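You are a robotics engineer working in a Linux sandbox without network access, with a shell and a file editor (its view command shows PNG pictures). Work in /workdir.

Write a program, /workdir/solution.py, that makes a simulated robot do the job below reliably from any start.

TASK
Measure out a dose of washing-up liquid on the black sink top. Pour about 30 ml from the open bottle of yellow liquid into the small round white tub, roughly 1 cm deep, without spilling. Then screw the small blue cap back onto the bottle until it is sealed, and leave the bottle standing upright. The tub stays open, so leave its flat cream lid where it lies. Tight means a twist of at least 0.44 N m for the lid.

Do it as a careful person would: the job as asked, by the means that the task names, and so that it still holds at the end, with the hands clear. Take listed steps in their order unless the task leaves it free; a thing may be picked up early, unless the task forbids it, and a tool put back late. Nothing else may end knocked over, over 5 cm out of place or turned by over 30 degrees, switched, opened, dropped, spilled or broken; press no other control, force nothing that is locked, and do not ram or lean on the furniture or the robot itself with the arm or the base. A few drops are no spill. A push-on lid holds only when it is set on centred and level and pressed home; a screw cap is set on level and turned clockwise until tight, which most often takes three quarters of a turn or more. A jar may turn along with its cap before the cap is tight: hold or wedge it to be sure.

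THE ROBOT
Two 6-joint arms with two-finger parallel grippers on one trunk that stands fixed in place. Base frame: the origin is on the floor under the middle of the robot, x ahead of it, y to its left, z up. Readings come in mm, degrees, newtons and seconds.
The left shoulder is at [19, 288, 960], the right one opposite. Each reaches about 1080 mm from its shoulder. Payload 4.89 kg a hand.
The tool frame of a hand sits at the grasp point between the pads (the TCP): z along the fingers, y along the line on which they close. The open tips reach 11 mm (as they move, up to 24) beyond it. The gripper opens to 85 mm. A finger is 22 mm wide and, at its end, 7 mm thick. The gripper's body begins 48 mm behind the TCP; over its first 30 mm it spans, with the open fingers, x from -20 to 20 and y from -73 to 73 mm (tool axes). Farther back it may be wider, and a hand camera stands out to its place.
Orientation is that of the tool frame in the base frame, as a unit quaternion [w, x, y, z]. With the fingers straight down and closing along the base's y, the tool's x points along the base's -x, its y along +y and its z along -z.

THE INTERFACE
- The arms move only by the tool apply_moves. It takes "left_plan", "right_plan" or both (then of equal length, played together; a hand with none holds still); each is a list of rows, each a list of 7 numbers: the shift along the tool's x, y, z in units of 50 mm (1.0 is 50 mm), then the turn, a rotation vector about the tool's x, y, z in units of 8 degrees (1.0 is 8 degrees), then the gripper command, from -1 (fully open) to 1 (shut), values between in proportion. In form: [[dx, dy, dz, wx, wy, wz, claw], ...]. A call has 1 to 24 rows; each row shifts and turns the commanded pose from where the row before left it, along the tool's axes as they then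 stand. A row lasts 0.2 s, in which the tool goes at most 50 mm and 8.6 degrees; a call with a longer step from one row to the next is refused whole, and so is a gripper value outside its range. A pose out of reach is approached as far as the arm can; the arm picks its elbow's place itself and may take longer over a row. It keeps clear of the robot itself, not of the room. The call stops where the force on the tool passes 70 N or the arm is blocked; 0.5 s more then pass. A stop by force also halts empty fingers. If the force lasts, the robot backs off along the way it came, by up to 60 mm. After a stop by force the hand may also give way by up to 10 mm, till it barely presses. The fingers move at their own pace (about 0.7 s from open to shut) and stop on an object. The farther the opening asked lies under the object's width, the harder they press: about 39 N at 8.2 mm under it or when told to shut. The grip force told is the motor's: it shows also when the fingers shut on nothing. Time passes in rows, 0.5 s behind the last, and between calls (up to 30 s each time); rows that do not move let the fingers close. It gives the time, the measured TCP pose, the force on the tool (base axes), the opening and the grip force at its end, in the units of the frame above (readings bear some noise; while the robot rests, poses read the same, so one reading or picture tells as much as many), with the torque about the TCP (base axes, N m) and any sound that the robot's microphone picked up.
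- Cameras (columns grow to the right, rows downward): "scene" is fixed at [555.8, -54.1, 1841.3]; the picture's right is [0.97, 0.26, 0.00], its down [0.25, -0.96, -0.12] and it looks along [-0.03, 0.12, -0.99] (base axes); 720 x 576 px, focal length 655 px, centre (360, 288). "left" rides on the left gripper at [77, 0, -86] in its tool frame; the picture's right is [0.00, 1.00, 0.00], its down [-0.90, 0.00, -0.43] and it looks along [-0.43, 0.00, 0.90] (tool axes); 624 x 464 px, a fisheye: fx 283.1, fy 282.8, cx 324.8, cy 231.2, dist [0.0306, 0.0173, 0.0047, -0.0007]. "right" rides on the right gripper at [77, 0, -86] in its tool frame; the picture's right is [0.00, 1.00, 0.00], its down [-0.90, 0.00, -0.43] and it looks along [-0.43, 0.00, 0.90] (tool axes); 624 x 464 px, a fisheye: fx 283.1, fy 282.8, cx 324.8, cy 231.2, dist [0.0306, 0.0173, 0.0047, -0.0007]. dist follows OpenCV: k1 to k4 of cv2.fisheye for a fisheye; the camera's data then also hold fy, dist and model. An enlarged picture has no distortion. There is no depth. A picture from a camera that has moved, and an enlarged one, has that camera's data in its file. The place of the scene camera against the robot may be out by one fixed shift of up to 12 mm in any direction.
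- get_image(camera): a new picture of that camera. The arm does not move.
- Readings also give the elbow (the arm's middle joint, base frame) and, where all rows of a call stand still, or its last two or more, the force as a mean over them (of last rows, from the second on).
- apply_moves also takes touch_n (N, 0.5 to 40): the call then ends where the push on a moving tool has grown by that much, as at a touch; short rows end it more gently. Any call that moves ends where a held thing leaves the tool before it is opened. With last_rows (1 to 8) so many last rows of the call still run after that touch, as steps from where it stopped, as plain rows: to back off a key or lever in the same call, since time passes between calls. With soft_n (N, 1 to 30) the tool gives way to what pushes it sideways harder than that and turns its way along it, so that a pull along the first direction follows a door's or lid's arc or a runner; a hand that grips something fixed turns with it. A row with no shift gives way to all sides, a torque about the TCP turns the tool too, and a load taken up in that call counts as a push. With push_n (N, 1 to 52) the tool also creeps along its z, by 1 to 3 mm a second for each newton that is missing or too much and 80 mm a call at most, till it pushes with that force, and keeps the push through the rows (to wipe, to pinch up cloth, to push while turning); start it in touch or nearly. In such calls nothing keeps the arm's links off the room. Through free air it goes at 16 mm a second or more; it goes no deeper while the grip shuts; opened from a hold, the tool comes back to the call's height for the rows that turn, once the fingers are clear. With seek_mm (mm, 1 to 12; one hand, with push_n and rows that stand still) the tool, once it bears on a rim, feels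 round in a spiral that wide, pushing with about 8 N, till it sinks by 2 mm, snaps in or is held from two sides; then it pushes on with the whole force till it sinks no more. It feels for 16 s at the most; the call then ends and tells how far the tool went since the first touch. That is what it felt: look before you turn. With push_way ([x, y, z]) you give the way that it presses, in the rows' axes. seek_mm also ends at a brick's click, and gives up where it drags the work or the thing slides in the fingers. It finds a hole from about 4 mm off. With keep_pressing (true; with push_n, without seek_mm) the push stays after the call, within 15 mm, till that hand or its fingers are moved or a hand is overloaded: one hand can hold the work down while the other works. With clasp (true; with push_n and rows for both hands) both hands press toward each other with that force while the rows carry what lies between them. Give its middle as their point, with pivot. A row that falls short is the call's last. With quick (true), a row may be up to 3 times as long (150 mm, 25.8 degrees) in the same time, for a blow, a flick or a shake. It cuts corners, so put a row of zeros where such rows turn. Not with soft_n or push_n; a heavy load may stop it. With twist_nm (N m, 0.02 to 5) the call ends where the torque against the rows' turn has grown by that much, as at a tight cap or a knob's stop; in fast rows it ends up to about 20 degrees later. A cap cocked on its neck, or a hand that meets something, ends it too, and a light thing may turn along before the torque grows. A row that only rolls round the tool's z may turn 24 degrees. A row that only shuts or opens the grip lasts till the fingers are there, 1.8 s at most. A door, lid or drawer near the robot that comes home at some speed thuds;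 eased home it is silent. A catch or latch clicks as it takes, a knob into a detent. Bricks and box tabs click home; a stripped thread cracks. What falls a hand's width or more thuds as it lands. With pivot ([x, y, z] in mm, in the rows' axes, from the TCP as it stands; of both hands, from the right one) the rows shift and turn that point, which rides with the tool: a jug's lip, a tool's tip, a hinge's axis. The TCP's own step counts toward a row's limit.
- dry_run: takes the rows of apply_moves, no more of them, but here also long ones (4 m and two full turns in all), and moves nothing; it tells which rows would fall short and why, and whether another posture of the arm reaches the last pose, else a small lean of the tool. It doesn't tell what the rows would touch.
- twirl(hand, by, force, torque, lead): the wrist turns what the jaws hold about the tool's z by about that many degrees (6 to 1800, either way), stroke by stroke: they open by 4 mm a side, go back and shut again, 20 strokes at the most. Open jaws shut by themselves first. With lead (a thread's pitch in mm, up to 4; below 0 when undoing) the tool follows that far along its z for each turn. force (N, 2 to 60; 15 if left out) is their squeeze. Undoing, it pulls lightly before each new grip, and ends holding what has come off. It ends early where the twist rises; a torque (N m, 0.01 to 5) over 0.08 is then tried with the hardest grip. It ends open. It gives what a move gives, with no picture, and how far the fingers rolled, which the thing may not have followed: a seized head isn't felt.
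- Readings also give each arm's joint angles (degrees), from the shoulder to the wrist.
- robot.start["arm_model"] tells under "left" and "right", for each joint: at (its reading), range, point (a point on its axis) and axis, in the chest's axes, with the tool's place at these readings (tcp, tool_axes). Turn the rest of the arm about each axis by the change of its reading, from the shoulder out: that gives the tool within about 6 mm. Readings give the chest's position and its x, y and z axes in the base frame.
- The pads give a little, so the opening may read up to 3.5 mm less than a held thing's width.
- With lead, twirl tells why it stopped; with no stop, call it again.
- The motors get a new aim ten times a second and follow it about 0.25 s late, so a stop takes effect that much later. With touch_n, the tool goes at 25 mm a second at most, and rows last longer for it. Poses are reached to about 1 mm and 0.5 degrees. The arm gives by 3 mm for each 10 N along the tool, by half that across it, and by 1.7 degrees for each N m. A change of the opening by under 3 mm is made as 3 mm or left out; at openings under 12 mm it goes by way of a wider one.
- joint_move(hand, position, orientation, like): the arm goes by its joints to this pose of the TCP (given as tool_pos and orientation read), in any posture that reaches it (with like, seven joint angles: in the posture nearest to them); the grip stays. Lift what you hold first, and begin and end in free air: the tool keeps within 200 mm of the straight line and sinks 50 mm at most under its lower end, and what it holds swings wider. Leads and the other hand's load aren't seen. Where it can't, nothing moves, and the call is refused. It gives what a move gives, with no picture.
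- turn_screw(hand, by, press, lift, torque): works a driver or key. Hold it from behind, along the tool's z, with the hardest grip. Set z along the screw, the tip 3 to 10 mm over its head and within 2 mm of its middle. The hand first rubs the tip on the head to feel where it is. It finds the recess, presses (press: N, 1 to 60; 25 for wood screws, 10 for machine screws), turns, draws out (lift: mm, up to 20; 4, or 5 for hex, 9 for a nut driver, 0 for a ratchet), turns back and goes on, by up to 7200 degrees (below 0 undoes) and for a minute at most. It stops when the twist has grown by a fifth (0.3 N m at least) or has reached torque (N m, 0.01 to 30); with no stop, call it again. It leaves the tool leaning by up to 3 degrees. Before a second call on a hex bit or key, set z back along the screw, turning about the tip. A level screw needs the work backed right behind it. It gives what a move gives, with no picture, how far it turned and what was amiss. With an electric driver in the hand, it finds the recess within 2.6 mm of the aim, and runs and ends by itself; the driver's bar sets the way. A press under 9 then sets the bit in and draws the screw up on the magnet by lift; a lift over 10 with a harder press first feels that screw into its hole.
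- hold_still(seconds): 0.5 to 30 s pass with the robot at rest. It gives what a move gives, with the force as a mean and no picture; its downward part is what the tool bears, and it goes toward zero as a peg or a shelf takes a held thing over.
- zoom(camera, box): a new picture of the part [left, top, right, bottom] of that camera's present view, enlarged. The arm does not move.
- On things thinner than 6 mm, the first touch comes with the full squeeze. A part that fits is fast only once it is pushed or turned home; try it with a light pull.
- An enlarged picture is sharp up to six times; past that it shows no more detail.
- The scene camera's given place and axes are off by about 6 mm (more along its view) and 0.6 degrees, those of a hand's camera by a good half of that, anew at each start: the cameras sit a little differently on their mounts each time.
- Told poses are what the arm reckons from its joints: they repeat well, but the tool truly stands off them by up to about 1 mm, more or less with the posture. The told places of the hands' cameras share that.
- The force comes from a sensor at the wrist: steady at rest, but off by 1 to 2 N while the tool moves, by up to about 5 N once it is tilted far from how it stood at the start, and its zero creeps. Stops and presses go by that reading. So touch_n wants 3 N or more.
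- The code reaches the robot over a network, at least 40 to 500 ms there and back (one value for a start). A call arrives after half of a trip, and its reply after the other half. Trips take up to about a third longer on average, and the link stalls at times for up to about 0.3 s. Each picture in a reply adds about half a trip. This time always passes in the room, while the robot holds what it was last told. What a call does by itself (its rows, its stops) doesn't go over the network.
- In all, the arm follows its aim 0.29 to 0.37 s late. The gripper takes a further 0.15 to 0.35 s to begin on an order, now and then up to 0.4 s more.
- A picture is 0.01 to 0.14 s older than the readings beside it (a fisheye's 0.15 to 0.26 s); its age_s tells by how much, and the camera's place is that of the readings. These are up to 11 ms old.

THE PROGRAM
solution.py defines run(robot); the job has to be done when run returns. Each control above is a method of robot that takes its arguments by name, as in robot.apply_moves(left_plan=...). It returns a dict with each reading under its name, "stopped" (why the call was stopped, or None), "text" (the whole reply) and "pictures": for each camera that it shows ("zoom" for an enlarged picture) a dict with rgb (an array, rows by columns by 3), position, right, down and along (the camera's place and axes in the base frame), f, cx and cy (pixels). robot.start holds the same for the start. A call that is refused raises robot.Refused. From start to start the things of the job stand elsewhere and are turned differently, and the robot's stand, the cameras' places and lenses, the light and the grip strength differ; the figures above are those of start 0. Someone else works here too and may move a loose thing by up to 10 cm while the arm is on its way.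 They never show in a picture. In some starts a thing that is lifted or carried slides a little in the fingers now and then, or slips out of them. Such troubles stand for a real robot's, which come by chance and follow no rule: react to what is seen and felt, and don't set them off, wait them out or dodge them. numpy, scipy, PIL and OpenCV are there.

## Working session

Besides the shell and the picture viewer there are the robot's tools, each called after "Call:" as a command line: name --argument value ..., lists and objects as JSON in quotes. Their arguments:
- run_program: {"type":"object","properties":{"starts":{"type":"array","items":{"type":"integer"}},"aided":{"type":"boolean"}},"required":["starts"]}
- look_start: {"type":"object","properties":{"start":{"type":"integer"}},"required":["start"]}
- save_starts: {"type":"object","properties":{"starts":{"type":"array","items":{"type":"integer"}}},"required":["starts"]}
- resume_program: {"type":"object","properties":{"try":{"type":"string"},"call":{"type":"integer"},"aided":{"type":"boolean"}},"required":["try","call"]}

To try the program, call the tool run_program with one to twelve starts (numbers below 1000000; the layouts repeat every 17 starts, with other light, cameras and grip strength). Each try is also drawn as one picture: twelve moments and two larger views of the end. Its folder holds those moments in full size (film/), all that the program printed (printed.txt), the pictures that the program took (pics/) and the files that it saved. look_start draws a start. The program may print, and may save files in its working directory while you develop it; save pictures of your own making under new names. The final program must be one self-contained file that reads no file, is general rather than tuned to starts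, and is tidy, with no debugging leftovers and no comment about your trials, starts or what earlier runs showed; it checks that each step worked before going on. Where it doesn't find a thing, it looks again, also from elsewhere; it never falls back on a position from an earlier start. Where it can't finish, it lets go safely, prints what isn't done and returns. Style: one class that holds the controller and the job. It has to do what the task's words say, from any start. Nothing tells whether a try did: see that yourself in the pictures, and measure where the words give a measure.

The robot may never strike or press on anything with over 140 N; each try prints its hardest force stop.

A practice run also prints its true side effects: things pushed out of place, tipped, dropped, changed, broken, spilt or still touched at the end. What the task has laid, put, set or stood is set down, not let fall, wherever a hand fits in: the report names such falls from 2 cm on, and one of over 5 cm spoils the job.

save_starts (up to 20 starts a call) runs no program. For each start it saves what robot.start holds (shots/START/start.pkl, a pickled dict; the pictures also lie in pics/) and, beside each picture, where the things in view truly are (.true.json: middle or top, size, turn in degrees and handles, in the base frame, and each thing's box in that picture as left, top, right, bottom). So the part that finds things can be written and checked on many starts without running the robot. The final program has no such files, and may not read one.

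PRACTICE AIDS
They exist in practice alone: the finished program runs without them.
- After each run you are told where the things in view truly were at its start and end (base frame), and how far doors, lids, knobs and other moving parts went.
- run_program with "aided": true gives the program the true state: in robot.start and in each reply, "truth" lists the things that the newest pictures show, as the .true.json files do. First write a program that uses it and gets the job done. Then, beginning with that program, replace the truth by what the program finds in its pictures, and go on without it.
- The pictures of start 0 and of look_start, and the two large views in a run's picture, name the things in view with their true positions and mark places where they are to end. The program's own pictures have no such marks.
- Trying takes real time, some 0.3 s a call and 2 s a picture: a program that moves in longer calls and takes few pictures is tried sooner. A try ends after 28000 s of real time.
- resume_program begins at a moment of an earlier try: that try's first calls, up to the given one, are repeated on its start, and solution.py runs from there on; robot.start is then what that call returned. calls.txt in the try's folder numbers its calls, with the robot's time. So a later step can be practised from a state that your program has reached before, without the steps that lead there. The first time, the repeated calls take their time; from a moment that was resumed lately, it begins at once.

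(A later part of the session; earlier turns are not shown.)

```bash
cd /workdir/dev; wc -l main.py; sed -n 1,420p main.py
```

```text
1059 main.py
"""Pour a dose of washing-up liquid into the tub, then screw the cap onto the bottle.

The right hand holds the bottle from the side; the left hand looks about and works the cap.
Lengths are in mm, angles in degrees and volumes in ml. A pose is (position, rotation matrix).
"""
import cv2
import numpy as np
from scipy.optimize import brentq, least_squares
from scipy.spatial.transform import Rotation

UP = np.array([0.0, 0.0, 1.0])
TOP = 830.0

# Round things, as (place along the axis, radius).
RING = [(-1.0, 15.7), (1.0, 15.7)]
CAP = [(-8.0, 16.0), (8.0, 16.0)]
BORE = [(0.0, 28.0), (130.0, 28.0), (140.0, 26.6), (152.0, 24.0), (189.0, 12.2), (208.0, 12.2)]
RING_HEIGHT, BOTTLE_HEIGHT = 191.0, 208.0
# The loose things as upright cylinders (radius, height).
BULK = {"tub": [(39, 27)], "lid": [(43, 10)], "cap": [(18, 32)], "bottle": [(29, 165), (15, 208)]}

GRASP = np.array([86.0, 0.0, -6.0])     # the neck ring in the right hand's tool frame
CARRY = 20.0                            # the bottle's foot over the top while it is carried
TRANSIT = 1115.0                        # a height at which a hand passes over the bottle
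OPEN, CAP_OPENING = 85.0, 52.0
TIP = 23.5                              # the finger tips beyond the TCP when they hold the cap
MARGIN = 15.0
ON_RIM, SEATED, TIGHT = 25.0, 16.0, 13.0    # the cap's middle over the neck ring
TORQUE = 0.6                            # N m; the cap seals from 0.44 on
DOSE, FLOW = 30.0, 1.6                  # the flow is that of a thin stream, in ml a second
TUB_AREA = 3.55                         # ml for each mm of depth

# The furniture as boxes with rounded upright edges (low corner, high corner, rounding),
# measured from the front left corner of the black top.
FURNITURE = [
    (210, 0, 0, 600, 600, 1200, 0),         # side panel and appliance niche
    (515, -1500, 0, 600, 0, 1200, 0),       # back wall
    (405, -1500, 0, 600, 0, 170, 0),        # soap and sponge tray
    (370, -570, 0, 600, -360, 470, 0),      # body of the tap
    (255, -570, 260, 600, -430, 400, 0),    # spout
    (210, -1500, 720, 600, 0, 1200, 0),     # shelf
    (74, 266, 0, 74, 266, 150, 58),         # utensil pot
    (74, 266, 170, 74, 266, 270, 100),      # utensils
]
SINK = (201, -900, -200, 279, -499, 0, 110)
# The hand as balls (x, y, z, radius) in its tool frame, without the fingers.
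HAND = [(0, 45, -63, 28), (0, -45, -63, 28), (0, 0, -105, 42), (78, 0, -96, 30),
        (-30, 0, -95, 24), (0, 0, -170, 42), (0, 0, -242, 55)]
# Poses of the left hand (place, yaw, lean) from which its camera overlooks the top.
VIEWS = [((500, 20, 1235), 0, 20), ((510, 170, 1220), -25, 12), ((520, -70, 1230), 20, 15),
         ((580, 60, 1300), 0, 0), ((480, 290, 1260), 0, 10)]
YAWS = (-45, -15, -75, 15, 45, -105, 75, 105, -135)
WORK_SPOTS = np.array([(110, -20, 0), (110, -80, 0), (110, 40, 0), (160, -70, 0), (100, -150, 0), (170, -170, 0)])
PARK = np.array([400.0, 300.0, 1230.0])


class DoseAndCap:
    """The controller of both arms and the job."""

    def __init__(self, robot):
        self.robot = robot
        self.state = robot.start
        self.opening = {"left": OPEN, "right": OPEN}
        self.arms, self.mounts = {}, {}
        chest, axes = np.array(robot.start["chest position"]), np.array(robot.start["chest axes"])
        for hand in self.opening:
            model, picture = robot.start["arm_model"][hand], robot.start["pictures"][hand]
            self.arms[hand] = {
                "at": np.array(model["at"]), "range": np.array(model["range"]),
                "points": np.array(model["point"]) @ axes + chest,
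                "axes": np.array(model["axis"]) @ axes,
                "tcp": np.array(model["tcp"]) @ axes + chest,
                "tool": (np.array(model["tool_axes"]) @ axes).T}
            place, turn = self.pose(hand)
            self.mounts[hand] = dict(picture, position=turn.T @ (picture["position"] - place),
                                     **{key: turn.T @ picture[key] for key in ("right", "down", "along")})
        self.camera_error = {"left": np.zeros(3), "right": np.zeros(3)}
        self.corner = None      # front left corner of the black top
        self.places = {}        # foot points of the things on the top
        self.held = None        # the bottle's neck ring in the right hand's tool frame
        self.ring = None        # the standing bottle's neck ring, as the left hand finds it

    # ------------------------------------------------------------------ geometry

    @staticmethod
    def spin(axis, degrees):
        return cv2.Rodrigues(np.asarray(axis, float) * np.radians(degrees))[0]

    @staticmethod
    def bearing(degrees):
        return np.array([np.cos(np.radians(degrees)), np.sin(np.radians(degrees)), 0.0])

    def downward(self, yaw=0.0, lean=0.0):
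        """Fingers down, facing yaw; a positive lean tips them forward and the camera low."""
        return self.spin(UP, yaw) @ self.spin([0, 1, 0], -lean) @ np.diag([-1.0, 1.0, -1.0])

    def sideways(self, heading, roll=0.0):
        """Fingers level along heading, camera on top, rolled to the right."""
        return np.column_stack([UP, self.bearing(heading - 90), self.bearing(heading)]) @ self.spin(UP, roll)

    @staticmethod
    def between(start, end, step, turn):
        """Evenly spaced poses after start, up to and including end."""
        twist = Rotation.from_matrix(start[1].T @ end[1]).as_rotvec()
        shift = end[0] - start[0]
        count = int(np.ceil(max(np.linalg.norm(shift) / step, np.degrees(np.linalg.norm(twist)) / turn, 1)))
        return [(start[0] + shift * part, start[1] @ cv2.Rodrigues(twist * part)[0])
                for part in np.arange(1, count + 1) / count]

    @staticmethod
    def level_grid(origin, xs, ys, height):
        xs, ys = np.meshgrid(xs, ys, indexing="ij")
        return origin + np.stack([xs, ys, np.full(xs.shape, height)], axis=-1)

    @staticmethod
    def round_body(origin, profile, axis=UP):
        """Points on the circles of a round thing."""
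        across = np.cross(axis, [0.36, 0.8, 0.48])
        across /= np.linalg.norm(across)
        angles = np.linspace(0, 2 * np.pi, 72, endpoint=False)
        circle = np.outer(np.cos(angles), across) + np.outer(np.sin(angles), np.cross(axis, across))
        return np.vstack([origin + along * axis + radius * circle for along, radius in profile])

    # ------------------------------------------------------------------ motion

    def pose(self, hand):
        w, x, y, z = self.state[hand + "_orientation"]
        return np.array(self.state[hand + "_tool_pos"]), Rotation.from_quat([x, y, z, w]).as_matrix()

    def plan(self, hand, poses):
        """The rows that lead from the present pose through these."""
        rows, (place, axes) = [], self.pose(hand)
        for next_place, next_axes in poses:
            twist = Rotation.from_matrix(axes.T @ next_axes).as_rotvec(degrees=True)
            rows.append(np.r_[axes.T @ (next_place - place) / 50.0, twist / 8.0, 1.0 - 2.0 * self.opening[hand] / OPEN])
            place, axes = next_place, next_axes
        return {hand + "_plan": np.array(rows).tolist()}

    def reaches(self, hand, path):
        return "fall short" not in self.robot.dry_run(**self.plan(hand, path[:24]))["text"]

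    def attempt(self, hand, path, step=35.0, turn=7.0, **options):
        """Move through the poses and come to rest; gives the reason for a stop, if any."""
        poses = [self.pose(hand)]
        for pose in path:
            poses += self.between(poses[-1], pose, step, turn)
        poses = poses[1:] + poses[-1:]
        for first in range(0, len(poses), 24):
            self.state = self.robot.apply_moves(**self.plan(hand, poses[first:first + 24]), **options)
            if self.state["stopped"]:
                break
        return self.state["stopped"]

    def wait(self, seconds):
        self.state = self.robot.hold_still(seconds=seconds)

    def move(self, hand, path, **options):
        stopped = self.attempt(hand, path, **options)
        if stopped:
            raise RuntimeError(f"the {hand} hand was stopped: {stopped}")
        if np.linalg.norm(self.pose(hand)[0] - path[-1][0]) > 8.0:
            raise RuntimeError(f"the {hand} hand did not reach its place")

    def grip(self, hand, opening):
        """Drive the fingers to an opening; gives the width at which they end."""
        self.opening[hand] = opening
        self.attempt(hand, [self.pose(hand)])
        return self.state[hand + "_grip_width"]

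    def shifted(self, hand, shift):
        place, axes = self.pose(hand)
        return place + shift, axes

    # ------------------------------------------------------------------ clearance

    def chain(self, hand, angles):
        """The points and axes of the joints and the tool's pose at these joint angles."""
        arm = self.arms[hand]
        turn, shift, points, axes = np.eye(3), np.zeros(3), [], []
        for point, axis, angle in zip(arm["points"], arm["axes"], angles - arm["at"]):
            points.append(turn @ point + shift)
            axes.append(turn @ axis)
            joint = self.spin(axis, angle)
            shift, turn = shift + turn @ (point - joint @ point), turn @ joint
        return np.array(points), np.array(axes), turn @ arm["tcp"] + shift, turn @ arm["tool"]

    def posture(self, hand, pose, angles):
        """Joint angles near the given ones that reach the pose, or None."""
        low, high = self.arms[hand]["range"].T
        for _ in range(12):
            points, axes, place, turn = self.chain(hand, angles)
            error = np.r_[pose[0] - place, 200.0 * cv2.Rodrigues(pose[1] @ turn.T)[0].ravel()]
            if np.linalg.norm(error) < 1.0:
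                usable = np.all((angles >= low) & (angles <= high)) and 12.0 < abs(angles[5]) < 150.0
                return angles if usable else None
            jacobian = np.vstack([np.cross(axes, place - points).T, 200.0 * axes.T])
            angles = angles + np.degrees(
                jacobian.T @ np.linalg.solve(jacobian @ jacobian.T + 100.0 * np.eye(6), error))
        return None

    def balls(self, hand, angles, opening):
        """Balls that cover the arm; the last column marks those that must stay off the top."""
        points, _, place, turn = self.chain(hand, angles)
        tool = [(*ball, 1) for ball in HAND]
        for side in (1, -1):
            tool += [(0, side * (opening / 2 + 10), -25, 16, 0), (0, side * (opening / 2 + 2), 6, 11, 0)]
        if hand == "right" and self.held is not None:
            tool += [(*(self.held - [drop, 0, 0]), radius, 0)
                     for drop, radius in ((0, 17), (55, 29), (110, 29), (160, 29))]
        tool = np.array(tool, float)
        tool[:, :3] = tool[:, :3] @ turn.T + place
        links = [points[3] + (points[4] - points[3]) * part for part in np.linspace(0, 1, 6)]
        links += [(points[4] + points[5]) / 2, points[5]]
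        return np.vstack([tool, [(*point, 50, 1) for point in links]])

    def sweep(self, hand, path, opening):
        """The balls of the arm all along a path, or None if it cannot follow it."""
        angles, pose, swept = np.array(self.state[hand + "_joint angles"]), self.pose(hand), []
        for goal in path:
            for pose in self.between(pose, goal, 50.0, 20.0):
                angles = self.posture(hand, pose, angles)
                if angles is None:
                    return None
                swept.append(self.balls(hand, angles, opening))
        return np.vstack(swept)

    def arm_now(self, hand):
        return self.balls(hand, np.array(self.state[hand + "_joint angles"]), self.state[hand + "_grip_width"])

    @staticmethod
    def gap_between(balls, others):
        apart = np.linalg.norm(balls[:, None, :3] - others[None, :, :3], axis=2)
        return (apart - balls[:, None, 3] - others[None, :, 3]).min(initial=np.inf)

    def boxes(self, fixed, things):
        """Fixed boxes and the named loose things, in the base frame."""
        boxes = [np.array(box) + [*self.corner, *self.corner, 0] for box in fixed]
        boxes += [[*self.places[name], *(self.places[name] + height * UP), radius]
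                  for name in things if name in self.places for radius, height in BULK[name]]
        return np.array(boxes)

    @staticmethod
    def distances(points, boxes):
        """From each point to the nearest box."""
        outside = np.maximum(np.maximum(boxes[:, :3] - points[:, None], points[:, None] - boxes[:, 3:6]), 0.0)
        level = np.maximum(np.hypot(outside[..., 0], outside[..., 1]) - boxes[:, 6], 0.0)
        return np.hypot(level, outside[..., 2]).min(axis=1)

    def clearance(self, hand, path, opening=None, things=("tub", "lid", "bottle"), others=None):
        """The least gap along a path to the room, the things and the other arm (or other balls)."""
        balls = self.sweep(hand, path, self.opening[hand] if opening is None else opening)
        if balls is None:
            return -np.inf
        gap = (balls[:, 2] - balls[:, 3] - TOP)[balls[:, 4] > 0].min()
        if self.corner is not None:
            gap = min(gap, (self.distances(balls[:, :3], self.boxes(FURNITURE, things)) - balls[:, 3]).min())
        if others is None:
            others = self.arm_now("left" if hand == "right" else "right")
        gap = min(gap, self.gap_between(balls, others))
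        return gap if gap < 0.0 or self.reaches(hand, path) else -np.inf

    def footing(self, spots):
        """How far the bottle's foot is, at these spots, from other things, the sink and the edge."""
        spots = np.atleast_2d(spots)
        gaps = self.distances(spots, self.boxes(FURNITURE + [SINK], ("tub", "lid", "cap")))
        return np.minimum(gaps, spots[:, 0] - self.corner[0]) - 29.0

    @staticmethod
    def choose(options, gap_of):
        """The first option with room to spare, else the roomiest that fits at all, else None."""
        best, best_gap = None, 0.0
        for option in options:
            gap = gap_of(option)
            if gap >= MARGIN:
                return option
            if gap > best_gap:
                best, best_gap = option, gap
        return best

    # ------------------------------------------------------------------ pictures

    @staticmethod
    def project(picture, points):
        offsets = np.asarray(points) - picture["position"]
        x, y, z = (offsets @ picture[key] for key in ("right", "down", "along"))
        if picture.get("model") == "fisheye":
            radius = np.hypot(x, y) + 1e-9
            angle = np.arctan2(radius, z)
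            scale = angle * np.polyval([*picture["dist"][::-1], 1.0], angle ** 2) / radius
        else:
            scale = 1.0 / z
        return np.stack([picture["cx"] + picture["f"] * x * scale,
                         picture["cy"] + picture.get("fy", picture["f"]) * y * scale], axis=-1)

    @staticmethod
    def rays(picture, pixels):
        flat = (np.asarray(pixels, float) - [picture["cx"], picture["cy"]]) / [
            picture["f"], picture.get("fy", picture["f"])]
        radius = np.linalg.norm(flat, axis=1) + 1e-9
        angle = np.arctan(radius)
        if picture.get("model") == "fisheye":
            angles = np.linspace(0.0, 1.5, 600)
            angle = np.interp(radius, angles * np.polyval([*picture["dist"][::-1], 1.0], angles ** 2), angles)
        local = np.column_stack([flat * (np.sin(angle) / radius)[:, None], np.cos(angle)])
        return local @ np.array([picture["right"], picture["down"], picture["along"]])

    def corrected(self, hand, picture):
        return dict(picture, position=picture["position"] + self.pose(hand)[1] @ self.camera_error[hand])

    def look(self, hand):
        return self.corrected(hand, self.robot.get_image(camera=hand)["pictures"][hand])

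    def look_closely(self, hand, point, radius):
        """An enlarged picture of what lies within radius of the point, or None if out of view."""
        place, turn = self.pose(hand)
        camera = self.mounts[hand]
        point = turn.T @ (point - place) - self.camera_error[hand]
        middle, size = self.project(camera, point), camera["rgb"].shape[1::-1]
        if np.any(middle < 0) or np.any(middle > size):
            return None
        half = camera["f"] * radius / np.linalg.norm(point - camera["position"])
        box = np.r_[np.maximum(middle - half, 0), np.minimum(middle + half, size)]
        reply = self.robot.zoom(camera=hand, box=[int(value) for value in box])
        return self.corrected(hand, reply["pictures"]["zoom"])

    def sample(self, picture, points):
        """The colours that the picture shows at a two-dimensional array of points."""
        pixels = self.project(picture, points).astype(np.float32)
        return cv2.remap(picture["rgb"].astype(np.float32), pixels, None, cv2.INTER_LINEAR,
                         borderMode=cv2.BORDER_REPLICATE)

    @staticmethod
    def channels(picture):
        return cv2.split(cv2.GaussianBlur(picture["rgb"].astype(np.float32), (0, 0), 0.7))

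    def cap_coloured(self, picture):
        red, green, blue = self.channels(picture)
        return ((np.minimum(green, blue) - red > 0.33 * np.maximum(green, blue) + 5)
                & (blue < 1.55 * green + 4) & (green < 1.3 * blue + 4))

    def yellow(self, picture):
        red, green, blue = self.channels(picture)
        return ((np.minimum(red, green) - blue > 0.42 * np.maximum(red, green) + 6)
                & (red < 1.2 * green) & (green < 1.25 * red))

    def outlines(self, picture, mask, join=5):
        """The rays round each patch of the mask, largest first."""
        mask = cv2.morphologyEx(mask.astype(np.uint8), cv2.MORPH_CLOSE, np.ones((join, join), np.uint8))
        hulls = [cv2.convexHull(contour) for contour in
                 cv2.findContours(mask, cv2.RETR_EXTERNAL, cv2.CHAIN_APPROX_SIMPLE)[0]]
        hulls = sorted((hull for hull in hulls if cv2.contourArea(hull) > 40), key=cv2.contourArea, reverse=True)
        return [self.rays(picture, hull[:, 0]) for hull in hulls[:6]]

    @staticmethod
    def fit(picture, outline, body, guess, toward=None):
        """Fit the points body(numbers) to an outline, or only to its side toward a direction.

        Gives the numbers and the misfit in mm.
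        """
        ahead = outline.mean(axis=0)
        ahead /= np.linalg.norm(ahead)
        across = np.cross(ahead, picture["down"] if toward is None else toward)
        across /= np.linalg.norm(across)
        angles = np.radians(np.arange(0, 360, 10) if toward is None else np.arange(-30, 31, 5))
        ways = np.outer(np.sin(angles), across) + np.outer(np.cos(angles), np.cross(across, ahead))
        seen = (outline @ ways.T / (outline @ ahead)[:, None]).max(axis=0) + 0.5 / picture["f"]

        def gaps(numbers):
            points = body(numbers) - picture["position"]
            depths = points @ ahead
            return ((points @ ways.T / depths[:, None]).max(axis=0) - seen) * depths.mean()

        result = least_squares(gaps, guess, loss="soft_l1", f_scale=0.4, max_nfev=40)
        return result.x, np.abs(result.fun).mean()

    def fit_standing(self, picture, outline, profile, height):
        """Fit an upright round thing whose origin is at this height; gives origin and misfit."""
        ray = outline.mean(axis=0)
        reach = (height - picture["position"][2]) / ray[2]
        if not 40.0 < reach < 1000.0:
            return None, np.inf
        guess = (picture["position"] + ray * reach)[:2]
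        spot, misfit = self.fit(picture, outline, lambda xy: self.round_body(np.r_[xy, height], profile), guess)
        return np.r_[spot, height], misfit

    def fit_near(self, picture, profile, guess, axis=UP):
        """The middle of a cap-coloured thing near the guess, from its place and size in the picture."""
        if picture is None:
            return None
        fits = [self.fit(picture, outline, lambda place: self.round_body(place, profile, axis), guess)
                for outline in self.outlines(picture, self.cap_coloured(picture), 15)]
        fits = [(misfit, place) for place, misfit in fits if misfit < 2.0 and np.linalg.norm(place - guess) < 40.0]
        return min(fits, key=lambda entry: entry[0])[1] if fits else None

    # ------------------------------------------------------------------ finding things

    def find_corner(self, picture):
        """The corner where the black top meets the white top and the front edge, or None."""
        xs, ys = np.arange(380.0, 660.0, 2.0), np.arange(-200.0, 340.0, 2.0)
        light = np.log(self.sample(picture, self.level_grid(0.0, xs, ys, TOP)).mean(axis=2) + 8.0)
        rise = np.clip(light[xs > 500, 6:] - light[xs > 500, :-6], 0.0, 1.5).mean(axis=0) * (ys[3:-3] > 100)
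        side = ys[3 + np.argmax(rise)]
        across = np.median(light[:, (ys < side - 10) & (ys > side - 300)], axis=1)
        lighter = np.flatnonzero((across > np.median(across[xs > 580]) + 0.6) & (xs < 580))
        if rise.max() < 0.5 or len(lighter) == 0:
            return None
        return np.array([xs[lighter[-1]], side, TOP])

    def on_top(self, place, reach=0.0):
        x, y, _ = place - self.corner
        return 0.0 < x < 420.0 and -560.0 < y < reach

    def find_bottle(self, picture):
        """The foot of the standing bottle, from its neck ring and the liquid under it, or None."""
        liquid, found = dict(picture, rgb=self.yellow(picture)), []
        for outline in self.outlines(picture, self.cap_coloured(picture), 7):
            ring, misfit = self.fit_standing(picture, outline, RING, TOP + RING_HEIGHT)
            if misfit < 6.0 and self.on_top(ring, 120.0):
                foot = ring - RING_HEIGHT * UP
                if self.sample(liquid, foot + np.outer([5, 15, 25, 115, 120, 125], UP)[None]).mean() > 0.3:
```

```bash
cd /workdir/dev; sed -n 420,800p main.py
```

```text
                if self.sample(liquid, foot + np.outer([5, 15, 25, 115, 120, 125], UP)[None]).mean() > 0.3:
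                    found.append((misfit, foot))
        return min(found, key=lambda entry: entry[0])[1] if found else None

    def find_cap(self, picture):
        """The foot of the loose cap, however it lies, or None."""
        found = []
        for outline in self.outlines(picture, self.cap_coloured(picture), 5):
            middle, misfit = self.fit_standing(picture, outline, CAP, TOP + 8.0)
            if misfit < 4.5 and self.on_top(middle, 330.0):
                found.append((misfit, middle - 8.0 * UP))
        return min(found, key=lambda entry: entry[0])[1] if found else None

    def find_discs(self, picture):
        """The tub and its lid, where seen: the tub is hollow, the lid flat and cream-coloured."""
        def yellowness(colours):
            return np.median((colours[..., 0] - colours[..., 2]) / (colours.mean(axis=-1) + 1.0))

        def around(radius):
            return np.array([np.roll(light, np.round(self.bearing(angle)[:2] * radius / 3).astype(int), (0, 1))
                             for angle in range(0, 360, 20)])

        white = yellowness(self.sample(picture, self.level_grid(self.corner, range(20, 180, 5), range(20, 150, 5), 0)))
        grid = self.level_grid(self.corner, np.arange(-60, 460, 3), np.arange(-620, 60, 3), 20)
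        colours = self.sample(picture, grid)
        light = np.log(colours.mean(axis=2) + 12.0)
        score = cv2.blur(np.quantile(around(30.0) - around(56.0), 0.3, axis=0), (3, 3))
        found = {}
        for _ in range(5):
            if score.max() < 0.5:
                break
            middle = grid[np.unravel_index(np.argmax(score), score.shape)]
            away = np.linalg.norm(grid - middle, axis=2)
            score[away < 60] = 0.0
            foot = self.find_rim(picture, middle - 20 * UP, 16) if self.on_top(middle) else None
            if foot is not None:
                cream = yellowness(colours[away < 30]) - white
                hollow = np.percentile(light[away < 40], 85) - np.median(light[away < 18])
                if hollow > 0.06 and hollow > cream:
                    found.setdefault("tub", foot)
                elif 0.08 < cream < 0.5:
                    ray = foot + 27.0 * UP - picture["position"]
                    found.setdefault("lid", foot + np.r_[-17.0 * ray[:2] / ray[2], 0.0])
        return found

    def find_rim(self, picture, guess, reach):
        """The foot of the tub within reach of the guess, from the far half of its rim, or None."""
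        span = np.arange(-reach - 45, reach + 46)
        light = np.log(self.sample(picture, self.level_grid(guess, span, span, 27)).mean(axis=2) + 12.0)
        x, y = np.mgrid[-45:46, -45:46]
        radius, away = np.hypot(x, y), (guess - picture["position"])[:2]
        far = x * away[0] + y * away[1] > -0.3 * radius * np.linalg.norm(away)
        inside, outside = far & (radius > 36) & (radius <= 39), far & (radius > 39) & (radius <= 42)
        pattern = inside / inside.sum() - outside / outside.sum()
        score = cv2.matchTemplate(light, pattern.astype(np.float32), cv2.TM_CCORR)
        shift = np.array(np.unravel_index(np.argmax(score), score.shape)) - reach
        return guess + [*shift, 0] if score.max() > 0.4 and np.abs(shift).max() < reach else None

    def overhead(self, hand):
        """The hand's present pose, raised to where it passes over everything."""
        place, axes = self.pose(hand)
        return np.r_[place[:2], max(place[2], TRANSIT)], axes

    def survey(self, *needed):
        """Look over the top from one view after another; tells whether the needed things were seen."""
        missing = set(needed)
        for place, yaw, lean in VIEWS:
            path = [self.overhead("left"), (np.array(place, float), self.downward(yaw, lean))]
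            if self.clearance("left", path) < 0.0:
                continue
            self.move("left", path)
            picture = self.look("left")
            if self.corner is None:
                self.corner = self.find_corner(picture)
            if self.corner is None:
                continue
            found = dict(self.find_discs(picture), cap=self.find_cap(picture), bottle=self.find_bottle(picture))
            if self.held is not None:
                del found["bottle"]
            found = {name: place for name, place in found.items() if place is not None}
            self.places.update(found)
            missing -= set(found)
            if not missing:
                return True
        return False

    def park_left(self):
        self.move("left", [self.overhead("left"), (PARK, self.downward())])

    # ------------------------------------------------------------------ the bottle

    def heading(self):
        ahead = self.pose("right")[1][:, 2]
        return np.degrees(np.arctan2(ahead[1], ahead[0]))

    def neck(self):
        """The middle of the held bottle's neck ring."""
        place, axes = self.pose("right")
        return place + axes @ self.held

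    def bottle_pose(self, spot, heading, lift=0.0, held=None):
        """The right hand's pose that has the bottle upright with its foot over the spot."""
        axes = self.sideways(heading)
        return np.r_[spot[:2], TOP + RING_HEIGHT + lift] - axes @ (self.held if held is None else held), axes

    def before_bottle(self, heading, back, lift):
        return self.bottle_pose(self.places["bottle"] - back * self.bearing(heading), heading, lift, GRASP)

    def ready_right(self):
        """Turn the right hand from fingers down to the level posture, wrist up, in free air."""
        x, y, z, w = Rotation.from_matrix(self.sideways(30.0)).as_quat()
        self.state = self.robot.joint_move(hand="right", position=[480.0, -200.0, 1150.0],
                                           orientation=[w, x, y, z], like=[-10, -25, 0, 130, 15, -50, 0])
        if self.state["stopped"]:
            raise RuntimeError(f"the right hand was stopped: {self.state['stopped']}")

    def sight_bottle(self, aside):
        """Measure the free bottle with the right camera; tells whether it is no farther aside than so."""
        ring = self.places["bottle"] + RING_HEIGHT * UP
        seen = self.fit_near(self.look_closely("right", ring, 50.0), RING, ring)
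        if seen is None or abs(seen[2] - ring[2]) > 18.0:
            return False
        self.places["bottle"] = np.r_[seen[:2], TOP]
        return abs((seen - ring) @ self.bearing(self.heading() + 90.0)) < aside

    def take_bottle(self):
        """Come at the bottle from the side, looking again on the way, and grip it."""
        def approach(heading):
            return [self.overhead("right"), self.before_bottle(heading, 120.0, 170.0),
                    self.before_bottle(heading, 120.0, 50.0), self.before_bottle(heading, 70.0, 0.0),
                    self.before_bottle(heading, 0.0, 0.0)]

        for _ in range(4):
            heading = self.choose((30, 40, 20, 50, 10, 60, 0, 70, -15), lambda heading: self.clearance(
                "right", approach(heading), things=("tub", "lid")))
            if heading is None:
                raise RuntimeError("there is no room to take the bottle")
            self.move("right", approach(heading)[:3])
            if self.sight_bottle(30.0):
                self.move("right", approach(heading)[3:4], step=25.0)
                if self.sight_bottle(30.0):
                    self.move("right", approach(heading)[3:], step=15.0)
                    if self.close_on_bottle():
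                        return
            self.back_off()
            self.find_bottle_again()
        raise RuntimeError("the bottle could not be gripped")

    def find_bottle_again(self):
        if not self.survey("bottle"):
            raise RuntimeError("the bottle is not seen standing on the top")
        self.park_left()

    def back_off(self):
        """Open the right hand and draw it back and up."""
        self.grip("right", OPEN)
        self.held = None
        self.attempt("right", [self.shifted("right", -70.0 * self.bearing(self.heading()))], step=20.0)
        self.attempt("right", [self.overhead("right")], step=20.0)

    def close_on_bottle(self):
        """Centre the open hand on the standing bottle and shut it; tells whether it holds."""
        if not self.sight_bottle(15.0):
            return False
        self.move("right", [self.before_bottle(self.heading(), 0.0, 0.0)], step=10.0)
        self.held = GRASP
        if not 50.0 < self.grip("right", 0.0) < 62.0 or not self.measure_hold():
            return False
        # The jaws centre the standing bottle, which shows how far off the camera's place is.
        error = np.array([TOP + RING_HEIGHT - self.neck()[2], -self.held[1], 0.0])
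        self.camera_error["right"] += error
        self.held = self.held + error
        del self.places["bottle"]
        return True

    def measure_hold(self):
        """See where the bottle now sits in the fingers; tells whether it is still there."""
        place, axes = self.pose("right")
        guess = self.neck() - 15.0 * axes[:, 0]
        ring = self.fit_near(self.look_closely("right", guess, 42.0), RING, guess, axes[:, 0])
        if ring is None or self.state["right_grip_width"] < 30.0:
            return False
        self.held = axes.T @ (ring - place)
        return True

    def slid(self):
        return self.held[0] < GRASP[0] - 10.0 or abs(self.held[2] - GRASP[2]) > 9.0

    def set_down(self):
        """Lower the upright bottle until it stands."""
        depth = self.neck()[2] - TOP - RING_HEIGHT
        if depth > 1.5:
            self.attempt("right", [self.shifted("right", -(depth + 3.0) * UP)], step=4.0, touch_n=5.0)

    def regrip(self):
        """Stand the bottle where it is and take a fresh, straight hold of it."""
        self.set_down()
        self.places["bottle"] = np.r_[self.neck()[:2], TOP]
        self.grip("right", 78.0)
        self.held = None
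        if not self.close_on_bottle():
            self.back_off()
            self.find_bottle_again()
            self.take_bottle()

    def route(self, start, goal):
        """Spots from start to goal, straight or by one corner, that keep the bottle's foot clear."""
        def line(a, b, step):
            count = int(np.linalg.norm(b - a) // step) + 1
            return a + np.outer(np.arange(1, count + 1) / count, b - a)

        def cost(corners):
            legs = list(zip([start] + corners, corners))
            crowding = np.maximum(20.0 - self.footing(np.vstack([line(a, b, 8.0) for a, b in legs])), 0.0)
            return sum(np.linalg.norm(b - a) + 20.0 for a, b in legs) + (crowding ** 2).sum()

        detours = self.level_grid(self.corner, range(50, 380, 30), range(-400, -30, 30), 0).reshape(-1, 3)
        corners = min([[goal]] + [[detour, goal] for detour in detours], key=cost)
        return np.vstack([line(a, b, 90.0) for a, b in zip([start] + corners, corners)])

    def carry_path(self, goal, heading):
        start = np.r_[self.neck()[:2], TOP]
        spots = np.vstack([start, self.route(start, goal)])
        lift = CARRY if self.footing(spots).min() > -10.0 else CARRY + 25.0
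        return [self.bottle_pose(spot, turn, lift)
                for spot, turn in zip(spots, np.linspace(self.heading(), heading, len(spots)))]

    def carry(self, goal, heading):
        """Bring the bottle over a spot in short, low legs, with a fresh hold whenever it slides."""
        for _ in range(5):
            for pose in self.carry_path(goal, heading):
                stopped = self.attempt("right", [pose], step=15.0, turn=4.0)
                if not self.measure_hold() or stopped or self.slid():
                    self.regrip()
                    break
            else:
                return
        raise RuntimeError("the bottle does not stay in the fingers")

    def stand_bottle(self, keep_free=None):
        """Stand the bottle where its cap can be turned, out of the way of these balls, and hold it."""
        def gap(option):
            spot, heading = option
            final = self.sweep("right", [self.bottle_pose(spot, heading)], 58.0)
            if final is None or keep_free is not None and self.gap_between(final[-len(self.arm_now("right")):], keep_free) < MARGIN:
                return -np.inf
            return self.clearance("right", self.carry_path(spot, heading), 58.0, ())

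        spots = self.level_grid(self.corner, range(75, 340, 30), range(-330, -135, 30), 0).reshape(-1, 3)
        spots = spots[self.footing(spots) > 25.0]
        spots = spots[np.argsort(np.linalg.norm(spots - self.corner - [190, -150, 0], axis=1))]
        option = self.choose(((spot, heading) for spot in spots for heading in (30, 50, 10)), gap)
        if option is None:
            raise RuntimeError("there is no room to stand the bottle")
        self.carry(*option)
        self.regrip()

    # ------------------------------------------------------------------ the dose

    def pour_pose(self, heading, tilt):
        """The hand's pose at a tilt to the right: first about the foot, then about the lip."""
        axes = self.sideways(heading, tilt)
        lip = self.held + [BOTTLE_HEIGHT - RING_HEIGHT, 13.0, 0.0]
        sine, cosine = np.sin(np.radians(tilt)), np.cos(np.radians(tilt))
        height = max(CARRY + BOTTLE_HEIGHT * cosine + 16.0 * sine, 18.0 + 58.0 * sine + (lip[0] + 20.0) * cosine)
        aside = 2.0 + max(150.0 - BOTTLE_HEIGHT * sine - 13.0 * cosine, 0.0)
        return self.places["tub"] + aside * self.bearing(heading + 90.0) + height * UP - axes @ lip, axes

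    def pour_spot(self, heading):
        return self.places["tub"] + 152.0 * self.bearing(heading + 90.0)

    def pour_heading(self):
        """A heading with room for the arm, and if possible with the bottle's foot over bare top."""
        def bare(heading):
            foot = self.pour_spot(heading) + np.outer([0.0, 30.0, 60.0], self.bearing(heading + 90.0))
            gaps = np.minimum(self.footing(foot), 15.0)
            return gaps[0] + 0.2 * gaps[1:].sum() - 0.15 * abs(heading - 20.0)

        def gap(heading):
            path = self.carry_path(self.pour_spot(heading), heading)
            path += [self.pour_pose(heading, tilt) for tilt in (20.0, 40.0, 60.0, 75.0, 88.0)]
            return self.clearance("right", path, 58.0, ())

        heading = self.choose(sorted(range(-40, 71, 10), key=bare, reverse=True), gap)
        if heading is None:
            raise RuntimeError("there is no room to pour")
        return heading

    def tilt_to(self, heading, tilts, turn=5.0):
        self.move("right", [self.pour_pose(heading, tilt) for tilt in tilts], step=20.0, turn=turn)

    def far_wall(self, picture, foot, heights, radii, angles):
        """Points on a round wall, by height and by angle from the side that is farthest from the camera."""
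        away = foot - picture["position"]
        arc = np.array([self.bearing(np.degrees(np.arctan2(away[1], away[0])) + angle) for angle in angles])
        return foot + np.outer(heights, UP)[:, None] + radii[:, None, None] * arc

    def find_level(self, picture, foot):
        """The height of the liquid in the upright bottle, or None."""
        heights = np.arange(60.0, 195.0, 0.25)
        wall = self.far_wall(picture, foot, heights, np.interp(heights, *zip(*BORE)), range(-40, 41, 4))
        wet = self.sample(dict(picture, rgb=self.yellow(picture)), wall).mean(axis=1)
        fall = np.convolve(wet, np.r_[np.full(16, -1 / 16), 0.0, np.full(32, 1 / 32)], "valid")
        return heights[32 + np.argmax(fall)] if fall.max() > 0.6 else None

    def find_dose(self, picture, foot):
        """How much lies in the tub, from how far under the rim the liquid meets the far wall."""
        heights = np.arange(0.0, 36.0, 0.2)
        colours = self.sample(picture, self.far_wall(picture, foot, heights, 33.0 + 0.15 * heights, range(0, 51, 5)))
        light = np.log(colours.mean(axis=2) + 10.0)
        rims = heights[118 + np.argmax(light[115:-6] - light[121:], axis=0)]
        hue = (colours[..., 2] - colours[..., 0]) / (colours[..., 2] + colours[..., 0] + 10.0)
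        wet = np.abs(hue - np.median(hue[(heights > 22.0) & (heights < 26.0)], axis=0)) > 0.1
        return TUB_AREA * np.median(0.2 * wet[heights < 24.0].sum(axis=0) + 26.7 - rims)

    def measure_volume(self):
        """How much the upright bottle holds."""
        for _ in range(4):
            picture = self.look_closely("right", self.neck() - 50.0 * UP, 45.0)
            level = self.find_level(picture, self.neck() - RING_HEIGHT * UP)
            if level is not None:
                return np.pi * np.mean(np.interp(np.linspace(0.0, level, 400), *zip(*BORE)) ** 2) * level / 1000.0
            self.wait(2.0)
        raise RuntimeError("the liquid in the bottle is not seen")

    @staticmethod
    def head(volume, tilt):
        """How high the liquid's surface stands over the lip at this tilt."""
        heights = np.arange(0.5, BOTTLE_HEIGHT)
        radii = np.interp(heights, *zip(*BORE))
        sine, cosine = np.sin(np.radians(tilt)), np.cos(np.radians(tilt))

        def excess(head):
            depths = np.clip((((BOTTLE_HEIGHT - heights) * cosine + head) / sine - BORE[-1][1]) / radii, -1.0, 1.0)
            return (radii ** 2 * (np.arccos(-depths) + depths * np.sqrt(1.0 - depths ** 2))).sum() / 1000.0 - volume

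        return brentq(excess, -250.0, 100.0)

    def tilt_for(self, volume, head):
        return brentq(lambda tilt: self.head(volume, tilt) - head, 5.0, 100.0)

    def watch(self):
        """Check the hold and the tub's place; gives what lies in the tub, or None if either is amiss."""
        if not self.measure_hold() or self.slid():
            return None
        picture = self.look("right")
        tub = self.find_rim(picture, self.places["tub"], 32)
        if tub is None:
            return None
        self.places["tub"] = tub
        return self.find_dose(picture, tub)

    def aim(self, tilt):
        """Bring the lip over the tub at a tilt at which nothing runs; gives the heading and the dose so far."""
        for _ in range(4):
            heading = self.pour_heading()
            self.carry(self.pour_spot(heading), heading)
            self.tilt_to(heading, (0.0, 20.0, 40.0, tilt))
            poured = self.watch()
            if poured is not None:
                return heading, poured
            self.right_bottle(heading)
            if self.measure_hold() and not self.slid():
                if not self.survey("tub"):
                    break
                self.park_left()
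        raise RuntimeError("the tub is not seen under the bottle's lip")

    def right_bottle(self, heading):
        self.tilt_to(heading, (40.0, 20.0, 0.0))

    def dose(self):
        """Pour in portions; after each, tilt well back, let the liquid settle and measure it in the tub."""
        volume, asked = self.measure_volume(), 0.0
        dry = self.tilt_for(volume, 0.0) - 11.0
        heading, poured = self.aim(dry)
        for _ in range(9):
            if poured >= DOSE - 3.0:
                break
            portion = min(DOSE - poured, 11.0)
            asked += portion
```

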